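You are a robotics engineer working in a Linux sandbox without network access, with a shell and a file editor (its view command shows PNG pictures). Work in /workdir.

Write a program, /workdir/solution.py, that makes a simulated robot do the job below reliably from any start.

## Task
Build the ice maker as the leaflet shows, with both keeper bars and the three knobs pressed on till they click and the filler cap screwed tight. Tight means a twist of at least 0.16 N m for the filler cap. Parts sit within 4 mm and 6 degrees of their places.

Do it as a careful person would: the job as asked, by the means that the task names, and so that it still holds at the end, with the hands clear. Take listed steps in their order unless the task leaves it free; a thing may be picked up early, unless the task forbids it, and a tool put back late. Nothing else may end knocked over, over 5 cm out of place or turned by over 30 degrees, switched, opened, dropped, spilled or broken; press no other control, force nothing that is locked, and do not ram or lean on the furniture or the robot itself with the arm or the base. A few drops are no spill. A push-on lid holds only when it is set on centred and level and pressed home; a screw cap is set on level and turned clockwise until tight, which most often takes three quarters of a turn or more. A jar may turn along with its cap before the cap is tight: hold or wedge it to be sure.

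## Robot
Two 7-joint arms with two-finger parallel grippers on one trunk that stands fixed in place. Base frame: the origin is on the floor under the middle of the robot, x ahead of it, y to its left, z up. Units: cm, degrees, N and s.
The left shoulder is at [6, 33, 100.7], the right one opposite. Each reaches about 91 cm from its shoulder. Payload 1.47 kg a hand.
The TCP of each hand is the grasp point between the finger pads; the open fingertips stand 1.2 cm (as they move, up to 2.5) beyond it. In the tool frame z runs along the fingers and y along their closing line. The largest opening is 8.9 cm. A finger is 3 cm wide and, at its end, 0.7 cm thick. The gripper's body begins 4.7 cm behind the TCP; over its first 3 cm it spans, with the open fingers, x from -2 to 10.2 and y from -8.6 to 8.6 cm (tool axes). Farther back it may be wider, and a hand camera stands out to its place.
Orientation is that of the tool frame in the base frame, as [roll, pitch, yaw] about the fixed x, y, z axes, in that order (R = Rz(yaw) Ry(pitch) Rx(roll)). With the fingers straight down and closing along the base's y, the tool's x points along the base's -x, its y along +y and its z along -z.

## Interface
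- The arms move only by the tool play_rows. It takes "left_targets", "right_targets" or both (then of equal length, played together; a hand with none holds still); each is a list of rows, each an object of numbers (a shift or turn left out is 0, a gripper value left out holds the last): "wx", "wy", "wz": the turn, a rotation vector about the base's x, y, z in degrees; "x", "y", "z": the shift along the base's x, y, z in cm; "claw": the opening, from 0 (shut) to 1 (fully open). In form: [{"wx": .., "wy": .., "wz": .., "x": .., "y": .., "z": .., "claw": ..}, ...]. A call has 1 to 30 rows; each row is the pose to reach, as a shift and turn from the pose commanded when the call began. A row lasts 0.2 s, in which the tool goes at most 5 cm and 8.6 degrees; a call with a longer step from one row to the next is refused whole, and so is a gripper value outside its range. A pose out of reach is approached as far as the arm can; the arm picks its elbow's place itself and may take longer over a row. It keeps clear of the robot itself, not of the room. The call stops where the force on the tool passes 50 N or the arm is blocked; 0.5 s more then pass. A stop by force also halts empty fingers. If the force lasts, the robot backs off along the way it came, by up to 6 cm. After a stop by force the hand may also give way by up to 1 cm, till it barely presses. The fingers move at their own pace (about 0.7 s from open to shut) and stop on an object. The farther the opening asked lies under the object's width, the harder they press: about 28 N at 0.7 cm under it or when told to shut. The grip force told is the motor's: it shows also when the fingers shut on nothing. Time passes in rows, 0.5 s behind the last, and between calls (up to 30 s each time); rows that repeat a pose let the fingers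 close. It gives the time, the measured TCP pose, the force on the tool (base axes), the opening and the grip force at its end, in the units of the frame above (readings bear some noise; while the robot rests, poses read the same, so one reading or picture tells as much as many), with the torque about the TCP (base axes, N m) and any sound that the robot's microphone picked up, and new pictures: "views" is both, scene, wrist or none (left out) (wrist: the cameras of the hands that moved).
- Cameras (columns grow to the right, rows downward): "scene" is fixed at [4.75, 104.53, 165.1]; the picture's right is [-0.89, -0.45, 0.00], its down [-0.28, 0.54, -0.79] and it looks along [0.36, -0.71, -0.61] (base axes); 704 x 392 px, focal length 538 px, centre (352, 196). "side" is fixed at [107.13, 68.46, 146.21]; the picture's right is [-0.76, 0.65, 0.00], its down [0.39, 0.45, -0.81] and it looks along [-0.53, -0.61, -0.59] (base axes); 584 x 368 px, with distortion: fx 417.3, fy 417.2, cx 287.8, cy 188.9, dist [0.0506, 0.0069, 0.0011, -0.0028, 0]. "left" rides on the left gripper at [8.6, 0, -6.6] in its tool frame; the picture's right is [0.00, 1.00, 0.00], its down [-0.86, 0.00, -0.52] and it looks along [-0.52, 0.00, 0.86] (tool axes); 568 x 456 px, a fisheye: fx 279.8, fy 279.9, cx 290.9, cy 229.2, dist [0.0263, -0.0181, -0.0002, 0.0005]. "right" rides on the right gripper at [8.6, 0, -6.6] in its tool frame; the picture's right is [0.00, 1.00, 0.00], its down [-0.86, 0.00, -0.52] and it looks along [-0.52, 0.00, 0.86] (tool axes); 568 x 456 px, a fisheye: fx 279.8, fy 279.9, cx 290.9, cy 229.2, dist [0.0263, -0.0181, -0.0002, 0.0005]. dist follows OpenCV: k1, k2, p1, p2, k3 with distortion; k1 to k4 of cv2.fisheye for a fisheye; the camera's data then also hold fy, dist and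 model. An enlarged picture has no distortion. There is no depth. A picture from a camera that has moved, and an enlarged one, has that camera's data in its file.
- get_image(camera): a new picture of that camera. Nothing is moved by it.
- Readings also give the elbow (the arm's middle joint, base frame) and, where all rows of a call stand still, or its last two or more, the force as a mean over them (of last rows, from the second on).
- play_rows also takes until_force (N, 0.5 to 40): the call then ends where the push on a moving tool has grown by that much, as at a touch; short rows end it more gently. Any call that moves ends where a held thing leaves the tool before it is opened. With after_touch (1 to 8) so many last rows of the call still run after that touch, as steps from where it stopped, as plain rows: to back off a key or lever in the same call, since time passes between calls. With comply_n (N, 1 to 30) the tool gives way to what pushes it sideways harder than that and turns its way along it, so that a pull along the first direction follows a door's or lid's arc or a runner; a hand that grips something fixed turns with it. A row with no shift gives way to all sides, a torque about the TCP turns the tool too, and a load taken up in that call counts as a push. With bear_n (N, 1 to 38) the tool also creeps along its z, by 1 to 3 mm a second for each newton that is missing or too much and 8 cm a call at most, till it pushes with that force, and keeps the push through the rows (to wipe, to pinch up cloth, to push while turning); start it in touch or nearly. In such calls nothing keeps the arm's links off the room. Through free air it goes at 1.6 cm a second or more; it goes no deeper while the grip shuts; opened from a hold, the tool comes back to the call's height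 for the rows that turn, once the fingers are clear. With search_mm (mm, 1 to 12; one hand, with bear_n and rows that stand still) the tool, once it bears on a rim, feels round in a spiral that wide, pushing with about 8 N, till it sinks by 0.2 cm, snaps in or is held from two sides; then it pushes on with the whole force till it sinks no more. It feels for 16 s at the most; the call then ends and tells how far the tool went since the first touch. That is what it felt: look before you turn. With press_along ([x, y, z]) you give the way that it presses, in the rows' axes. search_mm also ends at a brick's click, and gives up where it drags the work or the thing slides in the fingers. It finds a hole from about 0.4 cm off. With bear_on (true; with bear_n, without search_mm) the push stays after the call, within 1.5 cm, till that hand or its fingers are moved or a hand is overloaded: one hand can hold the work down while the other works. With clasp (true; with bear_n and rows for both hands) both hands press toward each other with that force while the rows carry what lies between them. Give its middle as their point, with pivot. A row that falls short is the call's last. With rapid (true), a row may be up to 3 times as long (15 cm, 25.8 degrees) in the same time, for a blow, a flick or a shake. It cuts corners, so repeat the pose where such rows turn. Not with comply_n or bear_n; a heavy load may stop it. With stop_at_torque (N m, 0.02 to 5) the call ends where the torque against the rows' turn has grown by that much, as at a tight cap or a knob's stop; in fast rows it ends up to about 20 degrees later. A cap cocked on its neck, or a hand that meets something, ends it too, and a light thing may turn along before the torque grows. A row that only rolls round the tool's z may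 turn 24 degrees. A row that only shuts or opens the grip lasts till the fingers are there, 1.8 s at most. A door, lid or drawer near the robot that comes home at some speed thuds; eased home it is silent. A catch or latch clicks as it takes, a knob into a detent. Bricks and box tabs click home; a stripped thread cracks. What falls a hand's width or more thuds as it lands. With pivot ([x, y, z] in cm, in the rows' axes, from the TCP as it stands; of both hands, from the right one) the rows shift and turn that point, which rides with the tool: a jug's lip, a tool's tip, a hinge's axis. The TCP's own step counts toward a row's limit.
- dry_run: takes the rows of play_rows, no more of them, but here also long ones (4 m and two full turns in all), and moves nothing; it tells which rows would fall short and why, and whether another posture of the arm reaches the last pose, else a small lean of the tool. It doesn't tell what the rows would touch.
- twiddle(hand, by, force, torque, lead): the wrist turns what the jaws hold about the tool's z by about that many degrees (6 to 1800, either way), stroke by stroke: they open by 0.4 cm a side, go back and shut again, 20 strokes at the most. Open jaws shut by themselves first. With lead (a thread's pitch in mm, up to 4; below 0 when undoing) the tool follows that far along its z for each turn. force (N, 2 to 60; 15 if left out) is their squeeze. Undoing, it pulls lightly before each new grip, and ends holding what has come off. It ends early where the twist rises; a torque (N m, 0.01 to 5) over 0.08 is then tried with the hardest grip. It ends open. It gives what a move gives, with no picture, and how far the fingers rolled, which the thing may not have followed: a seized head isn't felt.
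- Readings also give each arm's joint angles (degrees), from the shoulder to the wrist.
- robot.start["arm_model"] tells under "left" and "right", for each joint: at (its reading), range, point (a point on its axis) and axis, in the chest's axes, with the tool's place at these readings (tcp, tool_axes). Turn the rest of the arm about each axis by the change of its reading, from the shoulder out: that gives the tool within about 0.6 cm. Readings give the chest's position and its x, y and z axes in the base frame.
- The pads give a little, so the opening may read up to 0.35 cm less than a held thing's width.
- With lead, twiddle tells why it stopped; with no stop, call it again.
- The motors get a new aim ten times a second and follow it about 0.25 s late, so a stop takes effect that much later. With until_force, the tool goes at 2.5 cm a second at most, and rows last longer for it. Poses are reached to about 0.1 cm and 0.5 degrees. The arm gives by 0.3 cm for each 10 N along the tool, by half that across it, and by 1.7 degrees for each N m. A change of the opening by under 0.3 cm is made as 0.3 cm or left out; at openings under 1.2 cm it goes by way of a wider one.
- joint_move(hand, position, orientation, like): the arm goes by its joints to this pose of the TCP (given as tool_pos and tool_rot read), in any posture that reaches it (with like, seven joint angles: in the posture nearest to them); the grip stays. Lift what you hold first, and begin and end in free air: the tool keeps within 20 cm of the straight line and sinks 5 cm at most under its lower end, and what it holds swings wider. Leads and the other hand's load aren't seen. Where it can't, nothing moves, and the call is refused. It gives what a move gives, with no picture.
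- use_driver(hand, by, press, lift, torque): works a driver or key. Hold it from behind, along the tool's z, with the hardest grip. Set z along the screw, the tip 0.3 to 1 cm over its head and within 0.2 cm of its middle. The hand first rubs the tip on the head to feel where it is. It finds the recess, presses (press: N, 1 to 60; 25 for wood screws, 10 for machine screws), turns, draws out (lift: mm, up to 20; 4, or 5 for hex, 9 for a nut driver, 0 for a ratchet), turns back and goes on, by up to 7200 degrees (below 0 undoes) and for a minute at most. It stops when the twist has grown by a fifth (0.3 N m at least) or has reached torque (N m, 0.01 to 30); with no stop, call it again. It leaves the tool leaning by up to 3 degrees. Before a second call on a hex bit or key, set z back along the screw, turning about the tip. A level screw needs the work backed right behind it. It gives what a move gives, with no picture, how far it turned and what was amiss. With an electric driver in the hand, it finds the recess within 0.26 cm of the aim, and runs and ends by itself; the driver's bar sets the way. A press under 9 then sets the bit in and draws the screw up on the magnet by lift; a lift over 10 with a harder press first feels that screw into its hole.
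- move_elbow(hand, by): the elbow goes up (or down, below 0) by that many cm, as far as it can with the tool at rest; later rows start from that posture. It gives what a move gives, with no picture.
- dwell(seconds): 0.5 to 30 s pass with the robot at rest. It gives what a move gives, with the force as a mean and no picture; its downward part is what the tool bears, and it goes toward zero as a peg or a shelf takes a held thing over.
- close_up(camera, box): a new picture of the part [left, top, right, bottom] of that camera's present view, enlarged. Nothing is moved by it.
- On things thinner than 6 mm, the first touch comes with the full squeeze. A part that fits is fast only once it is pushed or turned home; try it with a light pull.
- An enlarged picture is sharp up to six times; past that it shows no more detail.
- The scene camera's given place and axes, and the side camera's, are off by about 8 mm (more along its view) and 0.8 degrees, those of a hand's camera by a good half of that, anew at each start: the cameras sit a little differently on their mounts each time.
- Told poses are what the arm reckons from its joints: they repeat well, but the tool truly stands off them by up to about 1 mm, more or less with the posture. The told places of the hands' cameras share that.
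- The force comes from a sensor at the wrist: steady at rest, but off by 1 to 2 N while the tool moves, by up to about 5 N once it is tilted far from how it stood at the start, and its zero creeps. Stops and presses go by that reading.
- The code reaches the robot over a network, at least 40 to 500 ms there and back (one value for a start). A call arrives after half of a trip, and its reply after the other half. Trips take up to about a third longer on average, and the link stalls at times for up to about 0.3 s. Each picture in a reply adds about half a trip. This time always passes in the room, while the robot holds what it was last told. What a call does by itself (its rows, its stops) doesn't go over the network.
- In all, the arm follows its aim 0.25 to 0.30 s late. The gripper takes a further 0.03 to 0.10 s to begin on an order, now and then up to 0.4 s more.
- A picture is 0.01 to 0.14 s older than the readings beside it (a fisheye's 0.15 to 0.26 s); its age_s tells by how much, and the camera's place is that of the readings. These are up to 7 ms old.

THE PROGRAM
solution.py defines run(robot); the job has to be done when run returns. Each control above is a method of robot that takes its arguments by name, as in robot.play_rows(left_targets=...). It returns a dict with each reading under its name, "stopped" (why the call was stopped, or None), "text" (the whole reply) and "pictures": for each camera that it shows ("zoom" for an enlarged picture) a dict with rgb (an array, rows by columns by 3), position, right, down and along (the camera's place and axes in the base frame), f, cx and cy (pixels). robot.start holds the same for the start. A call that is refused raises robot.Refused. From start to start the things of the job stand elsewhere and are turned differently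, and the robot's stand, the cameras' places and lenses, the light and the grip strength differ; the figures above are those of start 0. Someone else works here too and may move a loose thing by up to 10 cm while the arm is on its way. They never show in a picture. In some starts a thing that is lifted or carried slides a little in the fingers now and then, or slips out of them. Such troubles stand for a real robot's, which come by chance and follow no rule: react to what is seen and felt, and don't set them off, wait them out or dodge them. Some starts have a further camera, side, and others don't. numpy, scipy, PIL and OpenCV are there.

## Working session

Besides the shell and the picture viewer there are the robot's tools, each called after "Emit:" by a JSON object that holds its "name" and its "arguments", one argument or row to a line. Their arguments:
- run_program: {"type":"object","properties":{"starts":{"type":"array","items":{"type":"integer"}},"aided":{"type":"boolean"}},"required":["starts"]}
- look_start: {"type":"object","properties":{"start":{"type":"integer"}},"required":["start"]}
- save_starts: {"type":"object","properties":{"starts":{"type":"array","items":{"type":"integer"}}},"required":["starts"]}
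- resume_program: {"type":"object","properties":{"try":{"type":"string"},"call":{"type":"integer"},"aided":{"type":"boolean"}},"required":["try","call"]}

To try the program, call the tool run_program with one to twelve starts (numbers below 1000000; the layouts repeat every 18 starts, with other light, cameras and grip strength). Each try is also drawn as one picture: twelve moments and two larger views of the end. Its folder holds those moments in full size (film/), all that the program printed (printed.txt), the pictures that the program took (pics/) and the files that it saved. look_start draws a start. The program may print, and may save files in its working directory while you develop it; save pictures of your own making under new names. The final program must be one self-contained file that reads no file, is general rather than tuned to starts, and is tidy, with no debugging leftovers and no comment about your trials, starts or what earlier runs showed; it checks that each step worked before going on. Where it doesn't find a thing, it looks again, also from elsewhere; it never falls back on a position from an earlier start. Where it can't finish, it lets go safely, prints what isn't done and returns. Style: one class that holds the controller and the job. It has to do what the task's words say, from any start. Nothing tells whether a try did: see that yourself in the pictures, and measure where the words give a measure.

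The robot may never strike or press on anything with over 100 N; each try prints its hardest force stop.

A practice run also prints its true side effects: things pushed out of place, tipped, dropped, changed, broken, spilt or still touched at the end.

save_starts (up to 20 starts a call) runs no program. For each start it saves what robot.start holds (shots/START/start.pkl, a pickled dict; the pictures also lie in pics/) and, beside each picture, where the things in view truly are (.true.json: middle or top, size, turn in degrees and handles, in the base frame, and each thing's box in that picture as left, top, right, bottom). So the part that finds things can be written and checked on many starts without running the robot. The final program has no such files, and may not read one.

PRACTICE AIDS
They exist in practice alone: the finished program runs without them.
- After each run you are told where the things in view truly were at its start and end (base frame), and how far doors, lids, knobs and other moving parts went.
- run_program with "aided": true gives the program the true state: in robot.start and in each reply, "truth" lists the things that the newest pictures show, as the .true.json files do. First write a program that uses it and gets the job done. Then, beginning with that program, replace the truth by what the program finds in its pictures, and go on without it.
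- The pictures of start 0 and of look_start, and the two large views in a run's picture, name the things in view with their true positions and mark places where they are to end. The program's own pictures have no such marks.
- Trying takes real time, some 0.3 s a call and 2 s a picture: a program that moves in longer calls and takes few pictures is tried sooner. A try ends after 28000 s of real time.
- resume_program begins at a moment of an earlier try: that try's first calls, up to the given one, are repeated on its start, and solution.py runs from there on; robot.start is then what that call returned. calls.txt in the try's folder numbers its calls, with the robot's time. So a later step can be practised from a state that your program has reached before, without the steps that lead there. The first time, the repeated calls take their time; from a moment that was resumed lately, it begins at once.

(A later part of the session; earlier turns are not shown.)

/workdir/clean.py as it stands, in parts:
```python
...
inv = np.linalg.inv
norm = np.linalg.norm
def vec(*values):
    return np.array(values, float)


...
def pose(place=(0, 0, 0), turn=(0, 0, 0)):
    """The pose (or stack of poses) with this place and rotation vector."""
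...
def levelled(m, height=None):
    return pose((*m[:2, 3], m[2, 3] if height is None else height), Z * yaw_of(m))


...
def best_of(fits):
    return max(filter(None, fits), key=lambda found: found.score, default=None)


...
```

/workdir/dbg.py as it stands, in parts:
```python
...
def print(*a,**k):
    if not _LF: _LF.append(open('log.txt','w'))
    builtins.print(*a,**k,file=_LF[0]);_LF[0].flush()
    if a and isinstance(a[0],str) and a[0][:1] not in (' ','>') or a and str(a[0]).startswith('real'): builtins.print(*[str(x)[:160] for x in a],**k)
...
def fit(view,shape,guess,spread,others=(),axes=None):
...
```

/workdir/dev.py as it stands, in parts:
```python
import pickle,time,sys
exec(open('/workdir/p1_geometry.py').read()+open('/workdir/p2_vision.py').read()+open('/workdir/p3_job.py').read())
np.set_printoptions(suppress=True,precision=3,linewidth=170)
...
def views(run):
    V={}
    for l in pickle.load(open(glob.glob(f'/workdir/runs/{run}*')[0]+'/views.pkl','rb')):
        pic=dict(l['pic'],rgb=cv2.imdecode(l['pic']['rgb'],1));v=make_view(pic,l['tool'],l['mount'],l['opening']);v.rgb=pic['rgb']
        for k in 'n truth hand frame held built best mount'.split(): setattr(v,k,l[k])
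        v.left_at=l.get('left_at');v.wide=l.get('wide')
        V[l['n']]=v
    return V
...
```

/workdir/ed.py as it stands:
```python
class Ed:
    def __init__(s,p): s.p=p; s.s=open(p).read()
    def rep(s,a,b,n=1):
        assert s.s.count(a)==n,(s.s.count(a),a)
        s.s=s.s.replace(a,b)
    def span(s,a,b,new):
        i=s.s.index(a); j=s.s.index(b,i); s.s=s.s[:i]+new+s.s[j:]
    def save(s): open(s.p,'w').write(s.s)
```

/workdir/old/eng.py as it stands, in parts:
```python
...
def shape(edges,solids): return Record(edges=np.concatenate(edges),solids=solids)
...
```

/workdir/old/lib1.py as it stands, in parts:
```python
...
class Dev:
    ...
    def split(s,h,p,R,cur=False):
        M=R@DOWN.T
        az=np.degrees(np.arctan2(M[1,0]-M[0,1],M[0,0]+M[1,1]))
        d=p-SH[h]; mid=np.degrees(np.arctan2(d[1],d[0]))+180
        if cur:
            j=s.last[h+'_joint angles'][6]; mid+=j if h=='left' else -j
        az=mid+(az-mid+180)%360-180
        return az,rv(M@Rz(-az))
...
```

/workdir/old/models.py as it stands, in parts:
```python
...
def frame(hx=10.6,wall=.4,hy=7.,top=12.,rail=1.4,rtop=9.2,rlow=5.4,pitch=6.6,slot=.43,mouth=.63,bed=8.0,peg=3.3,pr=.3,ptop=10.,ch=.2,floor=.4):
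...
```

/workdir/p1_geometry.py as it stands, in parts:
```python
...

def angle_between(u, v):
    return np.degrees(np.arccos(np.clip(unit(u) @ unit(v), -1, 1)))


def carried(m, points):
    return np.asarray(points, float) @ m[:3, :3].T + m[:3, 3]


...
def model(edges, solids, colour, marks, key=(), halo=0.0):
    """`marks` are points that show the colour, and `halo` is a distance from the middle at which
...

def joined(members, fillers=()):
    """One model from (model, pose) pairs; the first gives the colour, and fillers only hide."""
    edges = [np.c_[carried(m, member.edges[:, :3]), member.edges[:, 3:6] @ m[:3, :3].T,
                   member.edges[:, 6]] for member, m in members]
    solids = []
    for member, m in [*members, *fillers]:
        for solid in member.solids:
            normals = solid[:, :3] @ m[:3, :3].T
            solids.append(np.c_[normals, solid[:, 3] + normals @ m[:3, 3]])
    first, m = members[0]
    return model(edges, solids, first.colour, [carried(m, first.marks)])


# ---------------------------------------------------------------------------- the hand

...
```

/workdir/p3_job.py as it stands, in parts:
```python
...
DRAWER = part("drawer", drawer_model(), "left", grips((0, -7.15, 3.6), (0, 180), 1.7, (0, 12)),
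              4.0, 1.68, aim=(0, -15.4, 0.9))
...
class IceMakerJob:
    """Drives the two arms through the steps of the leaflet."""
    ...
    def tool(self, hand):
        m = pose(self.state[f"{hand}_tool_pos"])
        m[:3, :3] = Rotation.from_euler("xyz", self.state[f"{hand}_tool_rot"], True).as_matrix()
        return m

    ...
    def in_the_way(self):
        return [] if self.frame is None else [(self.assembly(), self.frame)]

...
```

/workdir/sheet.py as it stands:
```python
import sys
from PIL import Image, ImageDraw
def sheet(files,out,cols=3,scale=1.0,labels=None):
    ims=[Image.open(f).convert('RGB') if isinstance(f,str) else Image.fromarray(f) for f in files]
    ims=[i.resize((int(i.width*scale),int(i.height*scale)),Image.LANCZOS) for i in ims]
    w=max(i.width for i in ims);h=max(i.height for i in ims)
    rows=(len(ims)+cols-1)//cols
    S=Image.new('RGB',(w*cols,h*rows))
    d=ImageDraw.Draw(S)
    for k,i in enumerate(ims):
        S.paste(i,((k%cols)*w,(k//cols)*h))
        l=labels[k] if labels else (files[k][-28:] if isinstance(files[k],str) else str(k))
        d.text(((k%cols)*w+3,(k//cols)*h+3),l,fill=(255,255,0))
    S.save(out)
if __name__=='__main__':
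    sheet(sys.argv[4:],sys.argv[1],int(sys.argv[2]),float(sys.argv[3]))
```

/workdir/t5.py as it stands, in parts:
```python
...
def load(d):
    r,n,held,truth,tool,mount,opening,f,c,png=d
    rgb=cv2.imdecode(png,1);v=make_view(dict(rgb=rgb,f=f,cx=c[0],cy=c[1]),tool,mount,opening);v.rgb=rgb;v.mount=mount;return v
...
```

```bash
cd /workdir && grep -E "fit#1[0-9] (drawer|asm).*a0\.[6-9]|push_drawer|CAL|^drawer" runs/020_start39/log.txt | cut -c1-140 | head -30; python sheet.py /tmp/s.png 2 1.2 runs/020_start39/f017.jpg runs/020_start39/f019.jpg
```

```text
  CAL left [0.345, 0.292, 0.108] [-0.155, -0.038, 0.386] frame [54.894, 8.312, 74.028] -90.82
    fit#11 drawer at [47.85, 33.96, 74.8] [-0.0, 0.2, -93.6] moved [-0.08, 0.05, -0.02] [0.1, 0.1, 0.0] a0.70 n662 t1.00 k0.9 s1.06
    fit#12 drawer at [39.53, 8.56, 75.42] [-0.0, 0.1, -91.1] moved [-0.04, -0.03, -0.01] [-0.3, 0.0, -0.3] a0.75 n312 t0.58 k0.53 s0.94
    fit#12 drawer at [39.52, 8.56, 75.42] [0.0, 0.0, -91.1] moved [-0.04, -0.04, -0.01] [-0.2, 0.0, -0.3] a0.71 n312 t0.58 k0.58 s0.91
    fit#12 drawer at [39.53, 8.56, 75.42] [-0.0, 0.1, -91.1] moved [-0.04, -0.03, -0.01] [-0.3, 0.0, -0.3] a0.74 n312 t0.58 k0.58 s0.95
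> push_drawer_home 
    fit#13 asm at [54.87, 8.29, 73.96] [-0.0, 0.1, -90.9] moved [-0.02, -0.02, -0.07] [0.0, 0.1, -0.0] a0.87 n979 t1.00 kNone s1.14
    fit#13 drawer at [45.47, 8.47, 74.32] [2.4, -2.5, -90.4] moved [-1.41, 0.06, 0.06] [-0.0, -1.5, 0.5] a0.80 n544 t1.00 k1.0 s1.15
    fit#13 drawer at [45.47, 8.47, 74.32] [2.5, -2.5, -90.4] moved [0.59, 0.03, 0.12] [-0.0, -1.1, 0.5] a0.80 n544 t1.00 k1.0 s1.17
    fit#13 drawer at [43.36, 8.49, 74.22] [1.9, -2.5, -90.3] moved [0.49, 0.01, 0.09] [-0.4, -0.4, 0.5] a0.62 n444 t1.00 kNone s0.90
    fit#13 drawer at [42.03, 8.5, 74.15] [1.9, -2.4, -90.4] moved [1.15, -0.01, 0.09] [-0.3, 0.1, 0.4] a0.60 n309 t1.00 kNone s0.86
    fit#14 asm at [55.3, 8.27, 73.95] [-0.1, 0.1, -91.2] moved [0.43, -0.02, -0.08] [0.0, 0.1, -0.4] a0.90 n967 t1.00 kNone s1.16
    fit#14 drawer at [54.85, 8.05, 74.76] [-0.7, 0.6, -91.4] moved [-0.45, -0.22, 0.23] [-0.0, 0.8, -0.2] a0.76 n395 t1.00 k0.18 s1.01
    fit#14 drawer at [55.03, 8.09, 74.63] [-0.7, 2.1, -90.4] moved [1.73, -0.22, 0.17] [0.9, 2.2, 0.8] a0.78 n381 t1.00 k0.45 s0.99
    fit#15 asm at [55.64, 8.28, 73.92] [-0.0, 0.1, -91.6] moved [0.34, 0.01, -0.1] [0.1, 0.1, -0.4] a0.91 n969 t1.00 kNone s1.16
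    fit#15 drawer at [55.2, 8.06, 74.73] [-0.6, 0.8, -91.6] moved [-0.44, -0.23, 0.2] [0.1, 0.9, 0.0] a0.74 n427 t1.00 k0.15 s1.00
    fit#15 drawer at [55.2, 8.06, 74.73] [-0.6, 0.8, -91.6] moved [1.56, -0.28, 0.27] [0.1, 1.3, -0.0] a0.75 n462 t1.00 k0.18 s0.98
    fit#16 asm at [55.97, 8.28, 73.97] [-0.0, 0.1, -92.1] moved [0.33, -0.0, -0.06] [0.1, 0.1, -0.5] a0.89 n969 t1.00 kNone s1.17
    fit#16 drawer at [55.54, 8.05, 74.77] [-0.7, 0.7, -92.2] moved [-0.44, -0.23, 0.24] [0.0, 0.8, -0.1] a0.76 n384 t1.00 k0.3 s1.02
    fit#16 drawer at [55.54, 8.05, 74.76] [-0.6, 0.7, -92.1] moved [1.56, -0.3, 0.3] [0.1, 1.2, -0.1] a0.76 n396 t1.00 k0.32 s0.99
    fit#17 asm at [56.33, 8.15, 73.94] [-0.0, 0.1, -92.7] moved [0.36, -0.13, -0.09] [0.0, 0.1, -0.7] a0.92 n969 t1.00 kNone s1.18
    fit#17 drawer at [55.88, 7.91, 74.75] [-0.6, 0.8, -92.8] moved [-0.45, -0.23, 0.22] [0.1, 0.9, -0.1] a0.77 n416 t1.00 k0.22 s1.03
    fit#17 drawer at [55.88, 7.91, 74.75] [-0.6, 0.8, -92.8] moved [1.55, -0.33, 0.29] [0.1, 1.3, -0.1] a0.78 n424 t1.00 k0.22 s0.99
drawer: it is not in the frame
> push_drawer_home 
    fit#19 asm at [56.68, 8.13, 73.96] [-0.0, 0.1, -93.2] moved [0.03, -0.0, -0.07] [0.0, 0.1, 0.1] a0.91 n977 t1.00 kNone s1.19
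    fit#19 drawer at [56.46, 8.02, 74.48] [-0.1, 0.5, -92.9] moved [-0.22, -0.11, -0.05] [0.3, 0.4, 0.2] a0.74 n437 t1.00 k0.28 s1.04
    fit#19 drawer at [56.33, 7.94, 74.65] [-0.4, 0.7, -93.1] moved [1.64, -0.3, 0.19] [0.3, 1.1, 0.1] a0.69 n391 t1.00 k0.28 s0.93
  CAL right [0.296, 0.27, 0.557] [0.257, -0.14, 0.401] frame [47.546, 5.003, 74.024] -0.39
> push_drawer_home 
```

View /tmp/s.png

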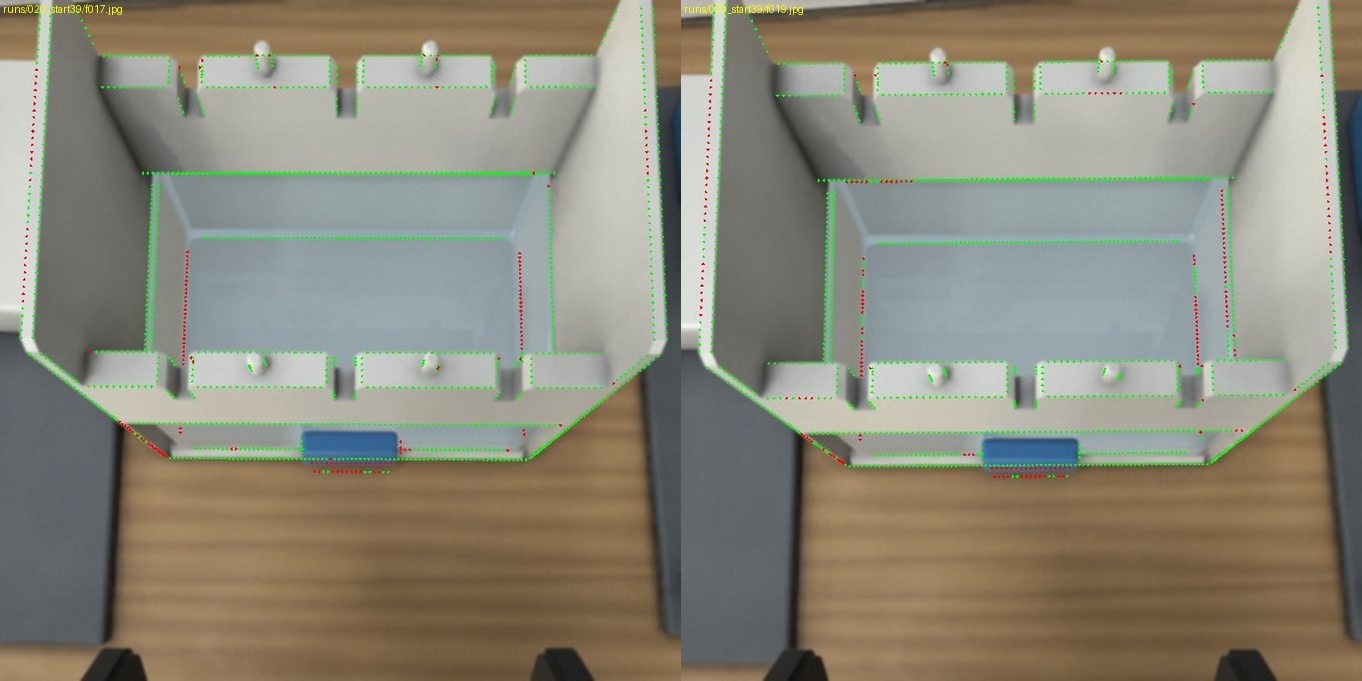

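```bash
cd /workdir && cat > t11.py <<'E'
from dev import *
import re
st=pickle.load(open('shots/12/start.pkl','rb'))
class R: start=st
J=IceMakerJob(R)
for run in sorted(glob.glob('runs/019*')+glob.glob('runs/020*')):
    run=run[5:];V=views(run);txt=open(f'runs/{run}/log.txt').read()
    ns=sorted({int(n) for n in re.findall(r'fit#(\d+) drawer',txt)}&{int(n) for n in re.findall(r'fit#(\d+) asm',txt)})
    for n in ns:
        v=V[n];J.frame=levelled(v.best['asm'],v.frame[2,3]);J.built=[]
        tr={t['name'].split()[-1]:t['centre'] for t in v.truth}
        if 'drawer' not in tr or 'frame' not in tr: continue
        d=norm(vec(*tr['drawer'])[:2]-vec(*tr['frame'])[:2])-0.7
        out=[]
        m=J.frame@pose((0,0,.5))
        for sp in ((0.1,0.1,0.03,0.2,0.2,0.5),):
            f=fit(v,DRAWER.shape,m,sp,J.in_the_way(),m)
            out.append('home %s a%.2f k%s m%.2f'%((inv(J.frame)@f.pose)[:3,3].round(2),f.agreement,None if f.key is None else round(f.key,2),f.match))
        f=best_of(fit(v,DRAWER.shape,m,(0.15,0.7,0.1,1,0.3,1.5),J.in_the_way(),m) for m in [J.frame@pose((0,-depth,0.5-depth/30),X*depth/5) for depth in range(0,15,2)])
        print(run,n,v.hand[0],'true %.1f'%d,*out,'| free %s a%.2f k%s m%.2f'%((inv(J.frame)@f.pose)[:3,3].round(2),f.agreement,None if f.key is None else round(f.key,2),f.match))
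E
python t11.py | sed 's/  */ /g'
```

```text
019_start22 11 l true 9.6 home [ 0.01 -0.07 0.56] a0.39 k0.05 m0.34 | free [ 0.03 -9.35 0.31] a0.92 k1.0 m0.87
019_start22 12 l true 0.0 home [0.09 0.01 0.53] a0.84 k0.95 m0.81 | free [0.1 0. 0.55] a0.85 k0.95 m0.82
019_start22 18 r true 0.1 home [ 0.05 -0.05 0.49] a0.91 k0.9 m0.88 | free [ 0.05 -0.04 0.48] a0.91 k0.9 m0.89
019_start27 11 l true 9.6 home [-0.05 -0.17 0.57] a0.55 k0.02 m0.48 | free [-0.07 -9.44 0.32] a0.81 k1.0 m0.78
019_start27 12 l true 0.0 home [ 0. -0.07 0.56] a0.75 k0.42 m0.68 | free [ 0. -0.1 0.65] a0.79 k0.75 m0.75
019_start27 18 r true 0.1 home [-0.12 -0.11 0.48] a0.80 k0.62 m0.76 | free [-0.12 -0.11 0.48] a0.80 k0.65 m0.77
019_start28 18 l true 9.5 home [-0.07 -0.13 0.57] a0.46 k0.08 m0.40 | free [-0.1 -9.36 0.3 ] a0.86 k1.0 m0.81
019_start28 19 l true 0.0 home [-0.08 0.02 0.49] a0.80 k0.88 m0.76 | free [-0.05 -0.17 0.55] a0.81 k0.45 m0.77
019_start28 25 r true 0.1 home [-0.12 -0.04 0.5 ] a0.94 k0.98 m0.90 | free [-0.12 -0.05 0.51] a0.96 k0.95 m0.92
019_start30 11 l true 9.6 home [-0.04 0.08 0.59] a0.45 k0.42 m0.34 | free [-0.04 -9.48 0.3 ] a0.92 k1.0 m0.88
019_start30 12 l true 0.0 home [ 0.14 -0.01 0.5 ] a0.80 k0.75 m0.77 | free [ 0.15 -0.24 0.54] a0.73 k0.35 m0.66
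019_start30 18 r true 0.1 home [ 0.05 -0.15 0.44] a0.88 k0.95 m0.81 | free [ 0.05 -0.14 0.43] a0.88 k1.0 m0.85
020_start36 11 l true 9.6 home [-0.02 -0.1 0.55] a0.40 k0.08 m0.35 | free [-0.11 -9.49 0.33] a0.93 k1.0 m0.89
020_start36 12 l true 0.0 home [-0.02 0.02 0.53] a0.85 k1.0 m0.82 | free [ 0.05 -0.35 0.69] a0.80 k0.35 m0.76
020_start36 13 l true 0.0 home [-0.02 0.02 0.54] a0.81 k0.68 m0.78 | free [ 0.02 -0.29 0.62] a0.82 k0.32 m0.79
020_start36 14 l true 0.0 home [-0.01 0.01 0.52] a0.86 k1.0 m0.83 | free [ 0.05 -0.35 0.66] a0.80 k0.12 m0.76
020_start36 15 l true 0.0 home [0.02 0. 0.52] a0.88 k1.0 m0.84 | free [0.07 0.06 0.63] a0.77 k1.0 m0.74
020_start36 21 r true 0.1 home [-0.09 -0.09 0.52] a0.89 k0.98 m0.86 | free [-0.06 -0.13 0.59] a0.91 k0.88 m0.87
020_start37 11 l true 9.5 home [ 0.01 -0.07 0.56] a0.48 k0.02 m0.44 | free [-0.05 -9.38 0.31] a0.92 k1.0 m0.89
020_start37 12 l true 0.0 home [0.07 0.03 0.5 ] a0.85 k1.0 m0.83 | free [0.07 0.03 0.49] a0.85 k1.0 m0.83
020_start38 11 l true 9.4 home [-0.06 -0.13 0.53] a0.40 k0.0 m0.37 | free [-0. -9.24 0.3 ] a0.91 k1.0 m0.87
020_start38 12 l true 0.0 home [-0.06 -0.25 0.51] a0.72 k0.35 m0.67 | free [-0.08 0.16 0.44] a0.71 k0.9 m0.67
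020_start38 18 r true 0.1 home [-0.16 -0.08 0.52] a0.91 k1.0 m0.86 | free [-0.16 -0.09 0.53] a0.91 k1.0 m0.88
020_start39 13 l true 9.5 home [-0.03 0.08 0.59] a0.45 k0.42 m0.36 | free [-0.04 -9.41 0.29] a0.80 k1.0 m0.77
020_start39 14 l true 0.0 home [ 0.09 -0.01 0.41] a0.70 k0.62 m0.62 | free [ 0.23 -0.45 0.73] a0.76 k0.18 m0.69
020_start39 15 l true 0.0 home [ 0.13 -0.27 0.48] a0.71 k0.15 m0.62 | free [ 0.24 -0.44 0.7 ] a0.74 k0.15 m0.69
020_start39 16 l true 0.0 home [ 0.16 -0.28 0.54] a0.72 k0.35 m0.63 | free [ 0.24 -0.43 0.74] a0.76 k0.3 m0.69
020_start39 17 l true 0.0 home [0.15 0.1 0.49] a0.70 k0.62 m0.62 | free [ 0.26 -0.44 0.72] a0.77 k0.22 m0.71
020_start39 19 l true 0.0 home [ 0.12 -0.22 0.45] a0.70 k0.28 m0.63 | free [ 0.12 -0.22 0.45] a0.74 k0.28 m0.71
020_start39 25 r true 0.2 home [-0. -0.14 0.48] a0.80 k0.98 m0.76 | free [-0.01 -0.13 0.47] a0.81 k1.0 m0.79
020_start41 11 l true 9.6 home [ 0.03 -0.15 0.53] a0.54 k0.22 m0.48 | free [ 0.13 -9.45 0.24] a0.99 k1.0 m0.96
020_start41 12 l true 0.0 home [ 0.15 -0.02 0.46] a0.92 k0.57 m0.85 | free [ 0.09 -0.24 0.6 ] a0.83 k0.3 m0.79
020_start41 18 r true 0.1 home [ 0.09 -0.06 0.49] a0.86 k0.8 m0.83 | free [ 0.09 -0.06 0.49] a0.86 k0.78 m0.83
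020_start42 13 l true 9.7 home [-0.06 -0.14 0.61] a0.54 k0.02 m0.44 | free [ 0.09 -9.54 0.32] a0.88 k1.0 m0.84
020_start42 14 l true 0.0 home [ 0.17 -0. 0.46] a0.88 k0.9 m0.82 | free [0.16 0. 0.45] a0.88 k0.92 m0.85
020_start42 20 r true 0.1 home [ 0.11 -0.05 0.53] a0.89 k0.98 m0.86 | free [ 0.12 -0.07 0.56] a0.92 k0.98 m0.89
020_start43 12 l true 10.6 home [-0.04 0.04 0.6 ] a0.45 k0.42 m0.35 | free [ -0.05 -10.43 0.34] a0.90 k0.7 m0.84
020_start43 13 l true 0.0 home [-0.15 -0.01 0.48] a0.84 k0.5 m0.79 | free [-0.14 0.01 0.47] a0.81 k0.55 m0.78
020_start43 19 r true 0.1 home [-0.03 -0.08 0.52] a0.79 k0.72 m0.76 | free [-0.02 -0.09 0.54] a0.80 k0.68 m0.77
020_start44 11 l true 9.7 home [ 0.01 -0.08 0.55] a0.54 k0.02 m0.49 | free [-0.16 -9.55 0.31] a0.94 k1.0 m0.90
020_start44 12 l true 0.0 home [-0.08 0.01 0.49] a0.91 k0.98 m0.87 | free [-0.06 -0.01 0.53] a0.90 k0.95 m0.87
020_start44 18 r true 0.1 home [-0.16 -0.07 0.55] a0.84 k1.0 m0.78 | free [-0.15 -0.1 0.59] a0.91 k0.92 m0.87
```

```bash
cd /workdir && cp p3_job.py old/p3_020.py && cp p1_geometry.py old/p1_020.py && cp p2_vision.py old/p2_020.py && python - <<'E'
from ed import Ed
e=Ed('p1_geometry.py')
e.span('def joined(members, fillers=()):','# ---------------------------------------------------------------------------- the hand','''def placed(shape, m):
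    """The model of a part that lies at this pose."""
    edges = np.c_[carried(m, shape.edges[:, :3]), shape.edges[:, 3:6] @ m[:3, :3].T,
                  shape.edges[:, 6]]
    solids = [solid @ inv(m) * (1, 1, 1, -1) for solid in np.multiply(shape.solids, 1)]
    return model([edges[~shape.key]], solids, shape.colour, [carried(m, shape.marks)],
                 [edges[shape.key]], shape.halo)


def joined(members, fillers=()):
    """One model from several; the first gives the colour, and fillers only hide."""
    solids = [solid for member in [*members, *fillers] for solid in member.solids]
    return model([member.edges for member in members], solids, members[0].colour,
                 [members[0].marks])


''')
e.rep("solids = [solid @ inv(m) * (1, 1, 1, -1) for solid in np.multiply(shape.solids, 1)]","solids = [(solid * (1, 1, 1, -1)) @ inv(m) * (1, 1, 1, -1) for solid in shape.solids]")
e.rep('''def angle_between(u, v):''','''def heading_of(tool):
    return np.degrees(np.arctan2(-tool[0, 1], tool[1, 1]))


def angle_between(u, v):''')
e.save()
E
sed -n '/^def span/,/^$/p;/def span/,+8p' ed.py; grep -n -A16 "^def placed" p1_geometry.py; grep -n -B3 -A3 "the hand$" p1_geometry.py; cat t3.py
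```

```text
    def span(s,a,b,new):
        i=s.s.index(a); j=s.s.index(b,i); s.s=s.s[:i]+new+s.s[j:]
    def save(s): open(s.p,'w').write(s.s)
264:def placed(shape, m):
265-    """The model of a part that lies at this pose."""
266-    edges = np.c_[carried(m, shape.edges[:, :3]), shape.edges[:, 3:6] @ m[:3, :3].T,
267-                  shape.edges[:, 6]]
268-    solids = [(solid * (1, 1, 1, -1)) @ inv(m) * (1, 1, 1, -1) for solid in shape.solids]
269-    return model([edges[~shape.key]], solids, shape.colour, [carried(m, shape.marks)],
270-                 [edges[shape.key]], shape.halo)
271-
272-
273-def joined(members, fillers=()):
274-    """One model from several; the first gives the colour, and fillers only hide."""
275-    solids = [solid for member in [*members, *fillers] for solid in member.solids]
276-    return model([member.edges for member in members], solids, members[0].colour,
277-                 [members[0].marks])
278-
279-
280-# ---------------------------------------------------------------------------- the hand
1-"""Builds the ice maker: drawer, trays, keeper bars, knobs, cover, strainer and filler cap.
2-
3:Every part has an edge model, which is searched for and fitted in the pictures of the hand
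4-cameras. Poses are 4x4 matrices; units are cm, degrees and N.
5-"""
6-from types import SimpleNamespace as Record
--
277-                 [members[0].marks])
278-
279-
280:# ---------------------------------------------------------------------------- the hand
281-
282-FULL_OPENING = 8.9
283-CAMERA_MOUNT = pose((8.6, 0, -6.6), Y * -31.1) @ pose(turn=Z * 90)
# are all logged right-hand poses still reachable with the present ARMS settings?
from dev import *
import re,ast
for run in sys.argv[1:]:
    st=pickle.load(open(f'shots/{int(run.split("start")[1])%18}/start.pkl','rb'))
    class R: start=st
    J=IceMakerJob(R);bad=[];n=0;E=[]
    for l in open(f'runs/{run}/log.txt'):
        m=re.match(r'   c(\d+) \S+ r (\[.*?\]) (\[.*?\])',l)
        if not m or int(m[1])%2: continue
        T=pose(ast.literal_eval(m[2]));T[:3,:3]=Rotation.from_euler('xyz',ast.literal_eval(m[3]),True).as_matrix();n+=1
        q=J.joints_for('right',T)
        if q is None: bad.append((m[1],m[2],m[3]))
        else: E.append(np.r_[J.chain('right',q)[0][3],q])
    print(run,n,bad);print(np.min(E,0).round(),np.max(E,0).round())
```

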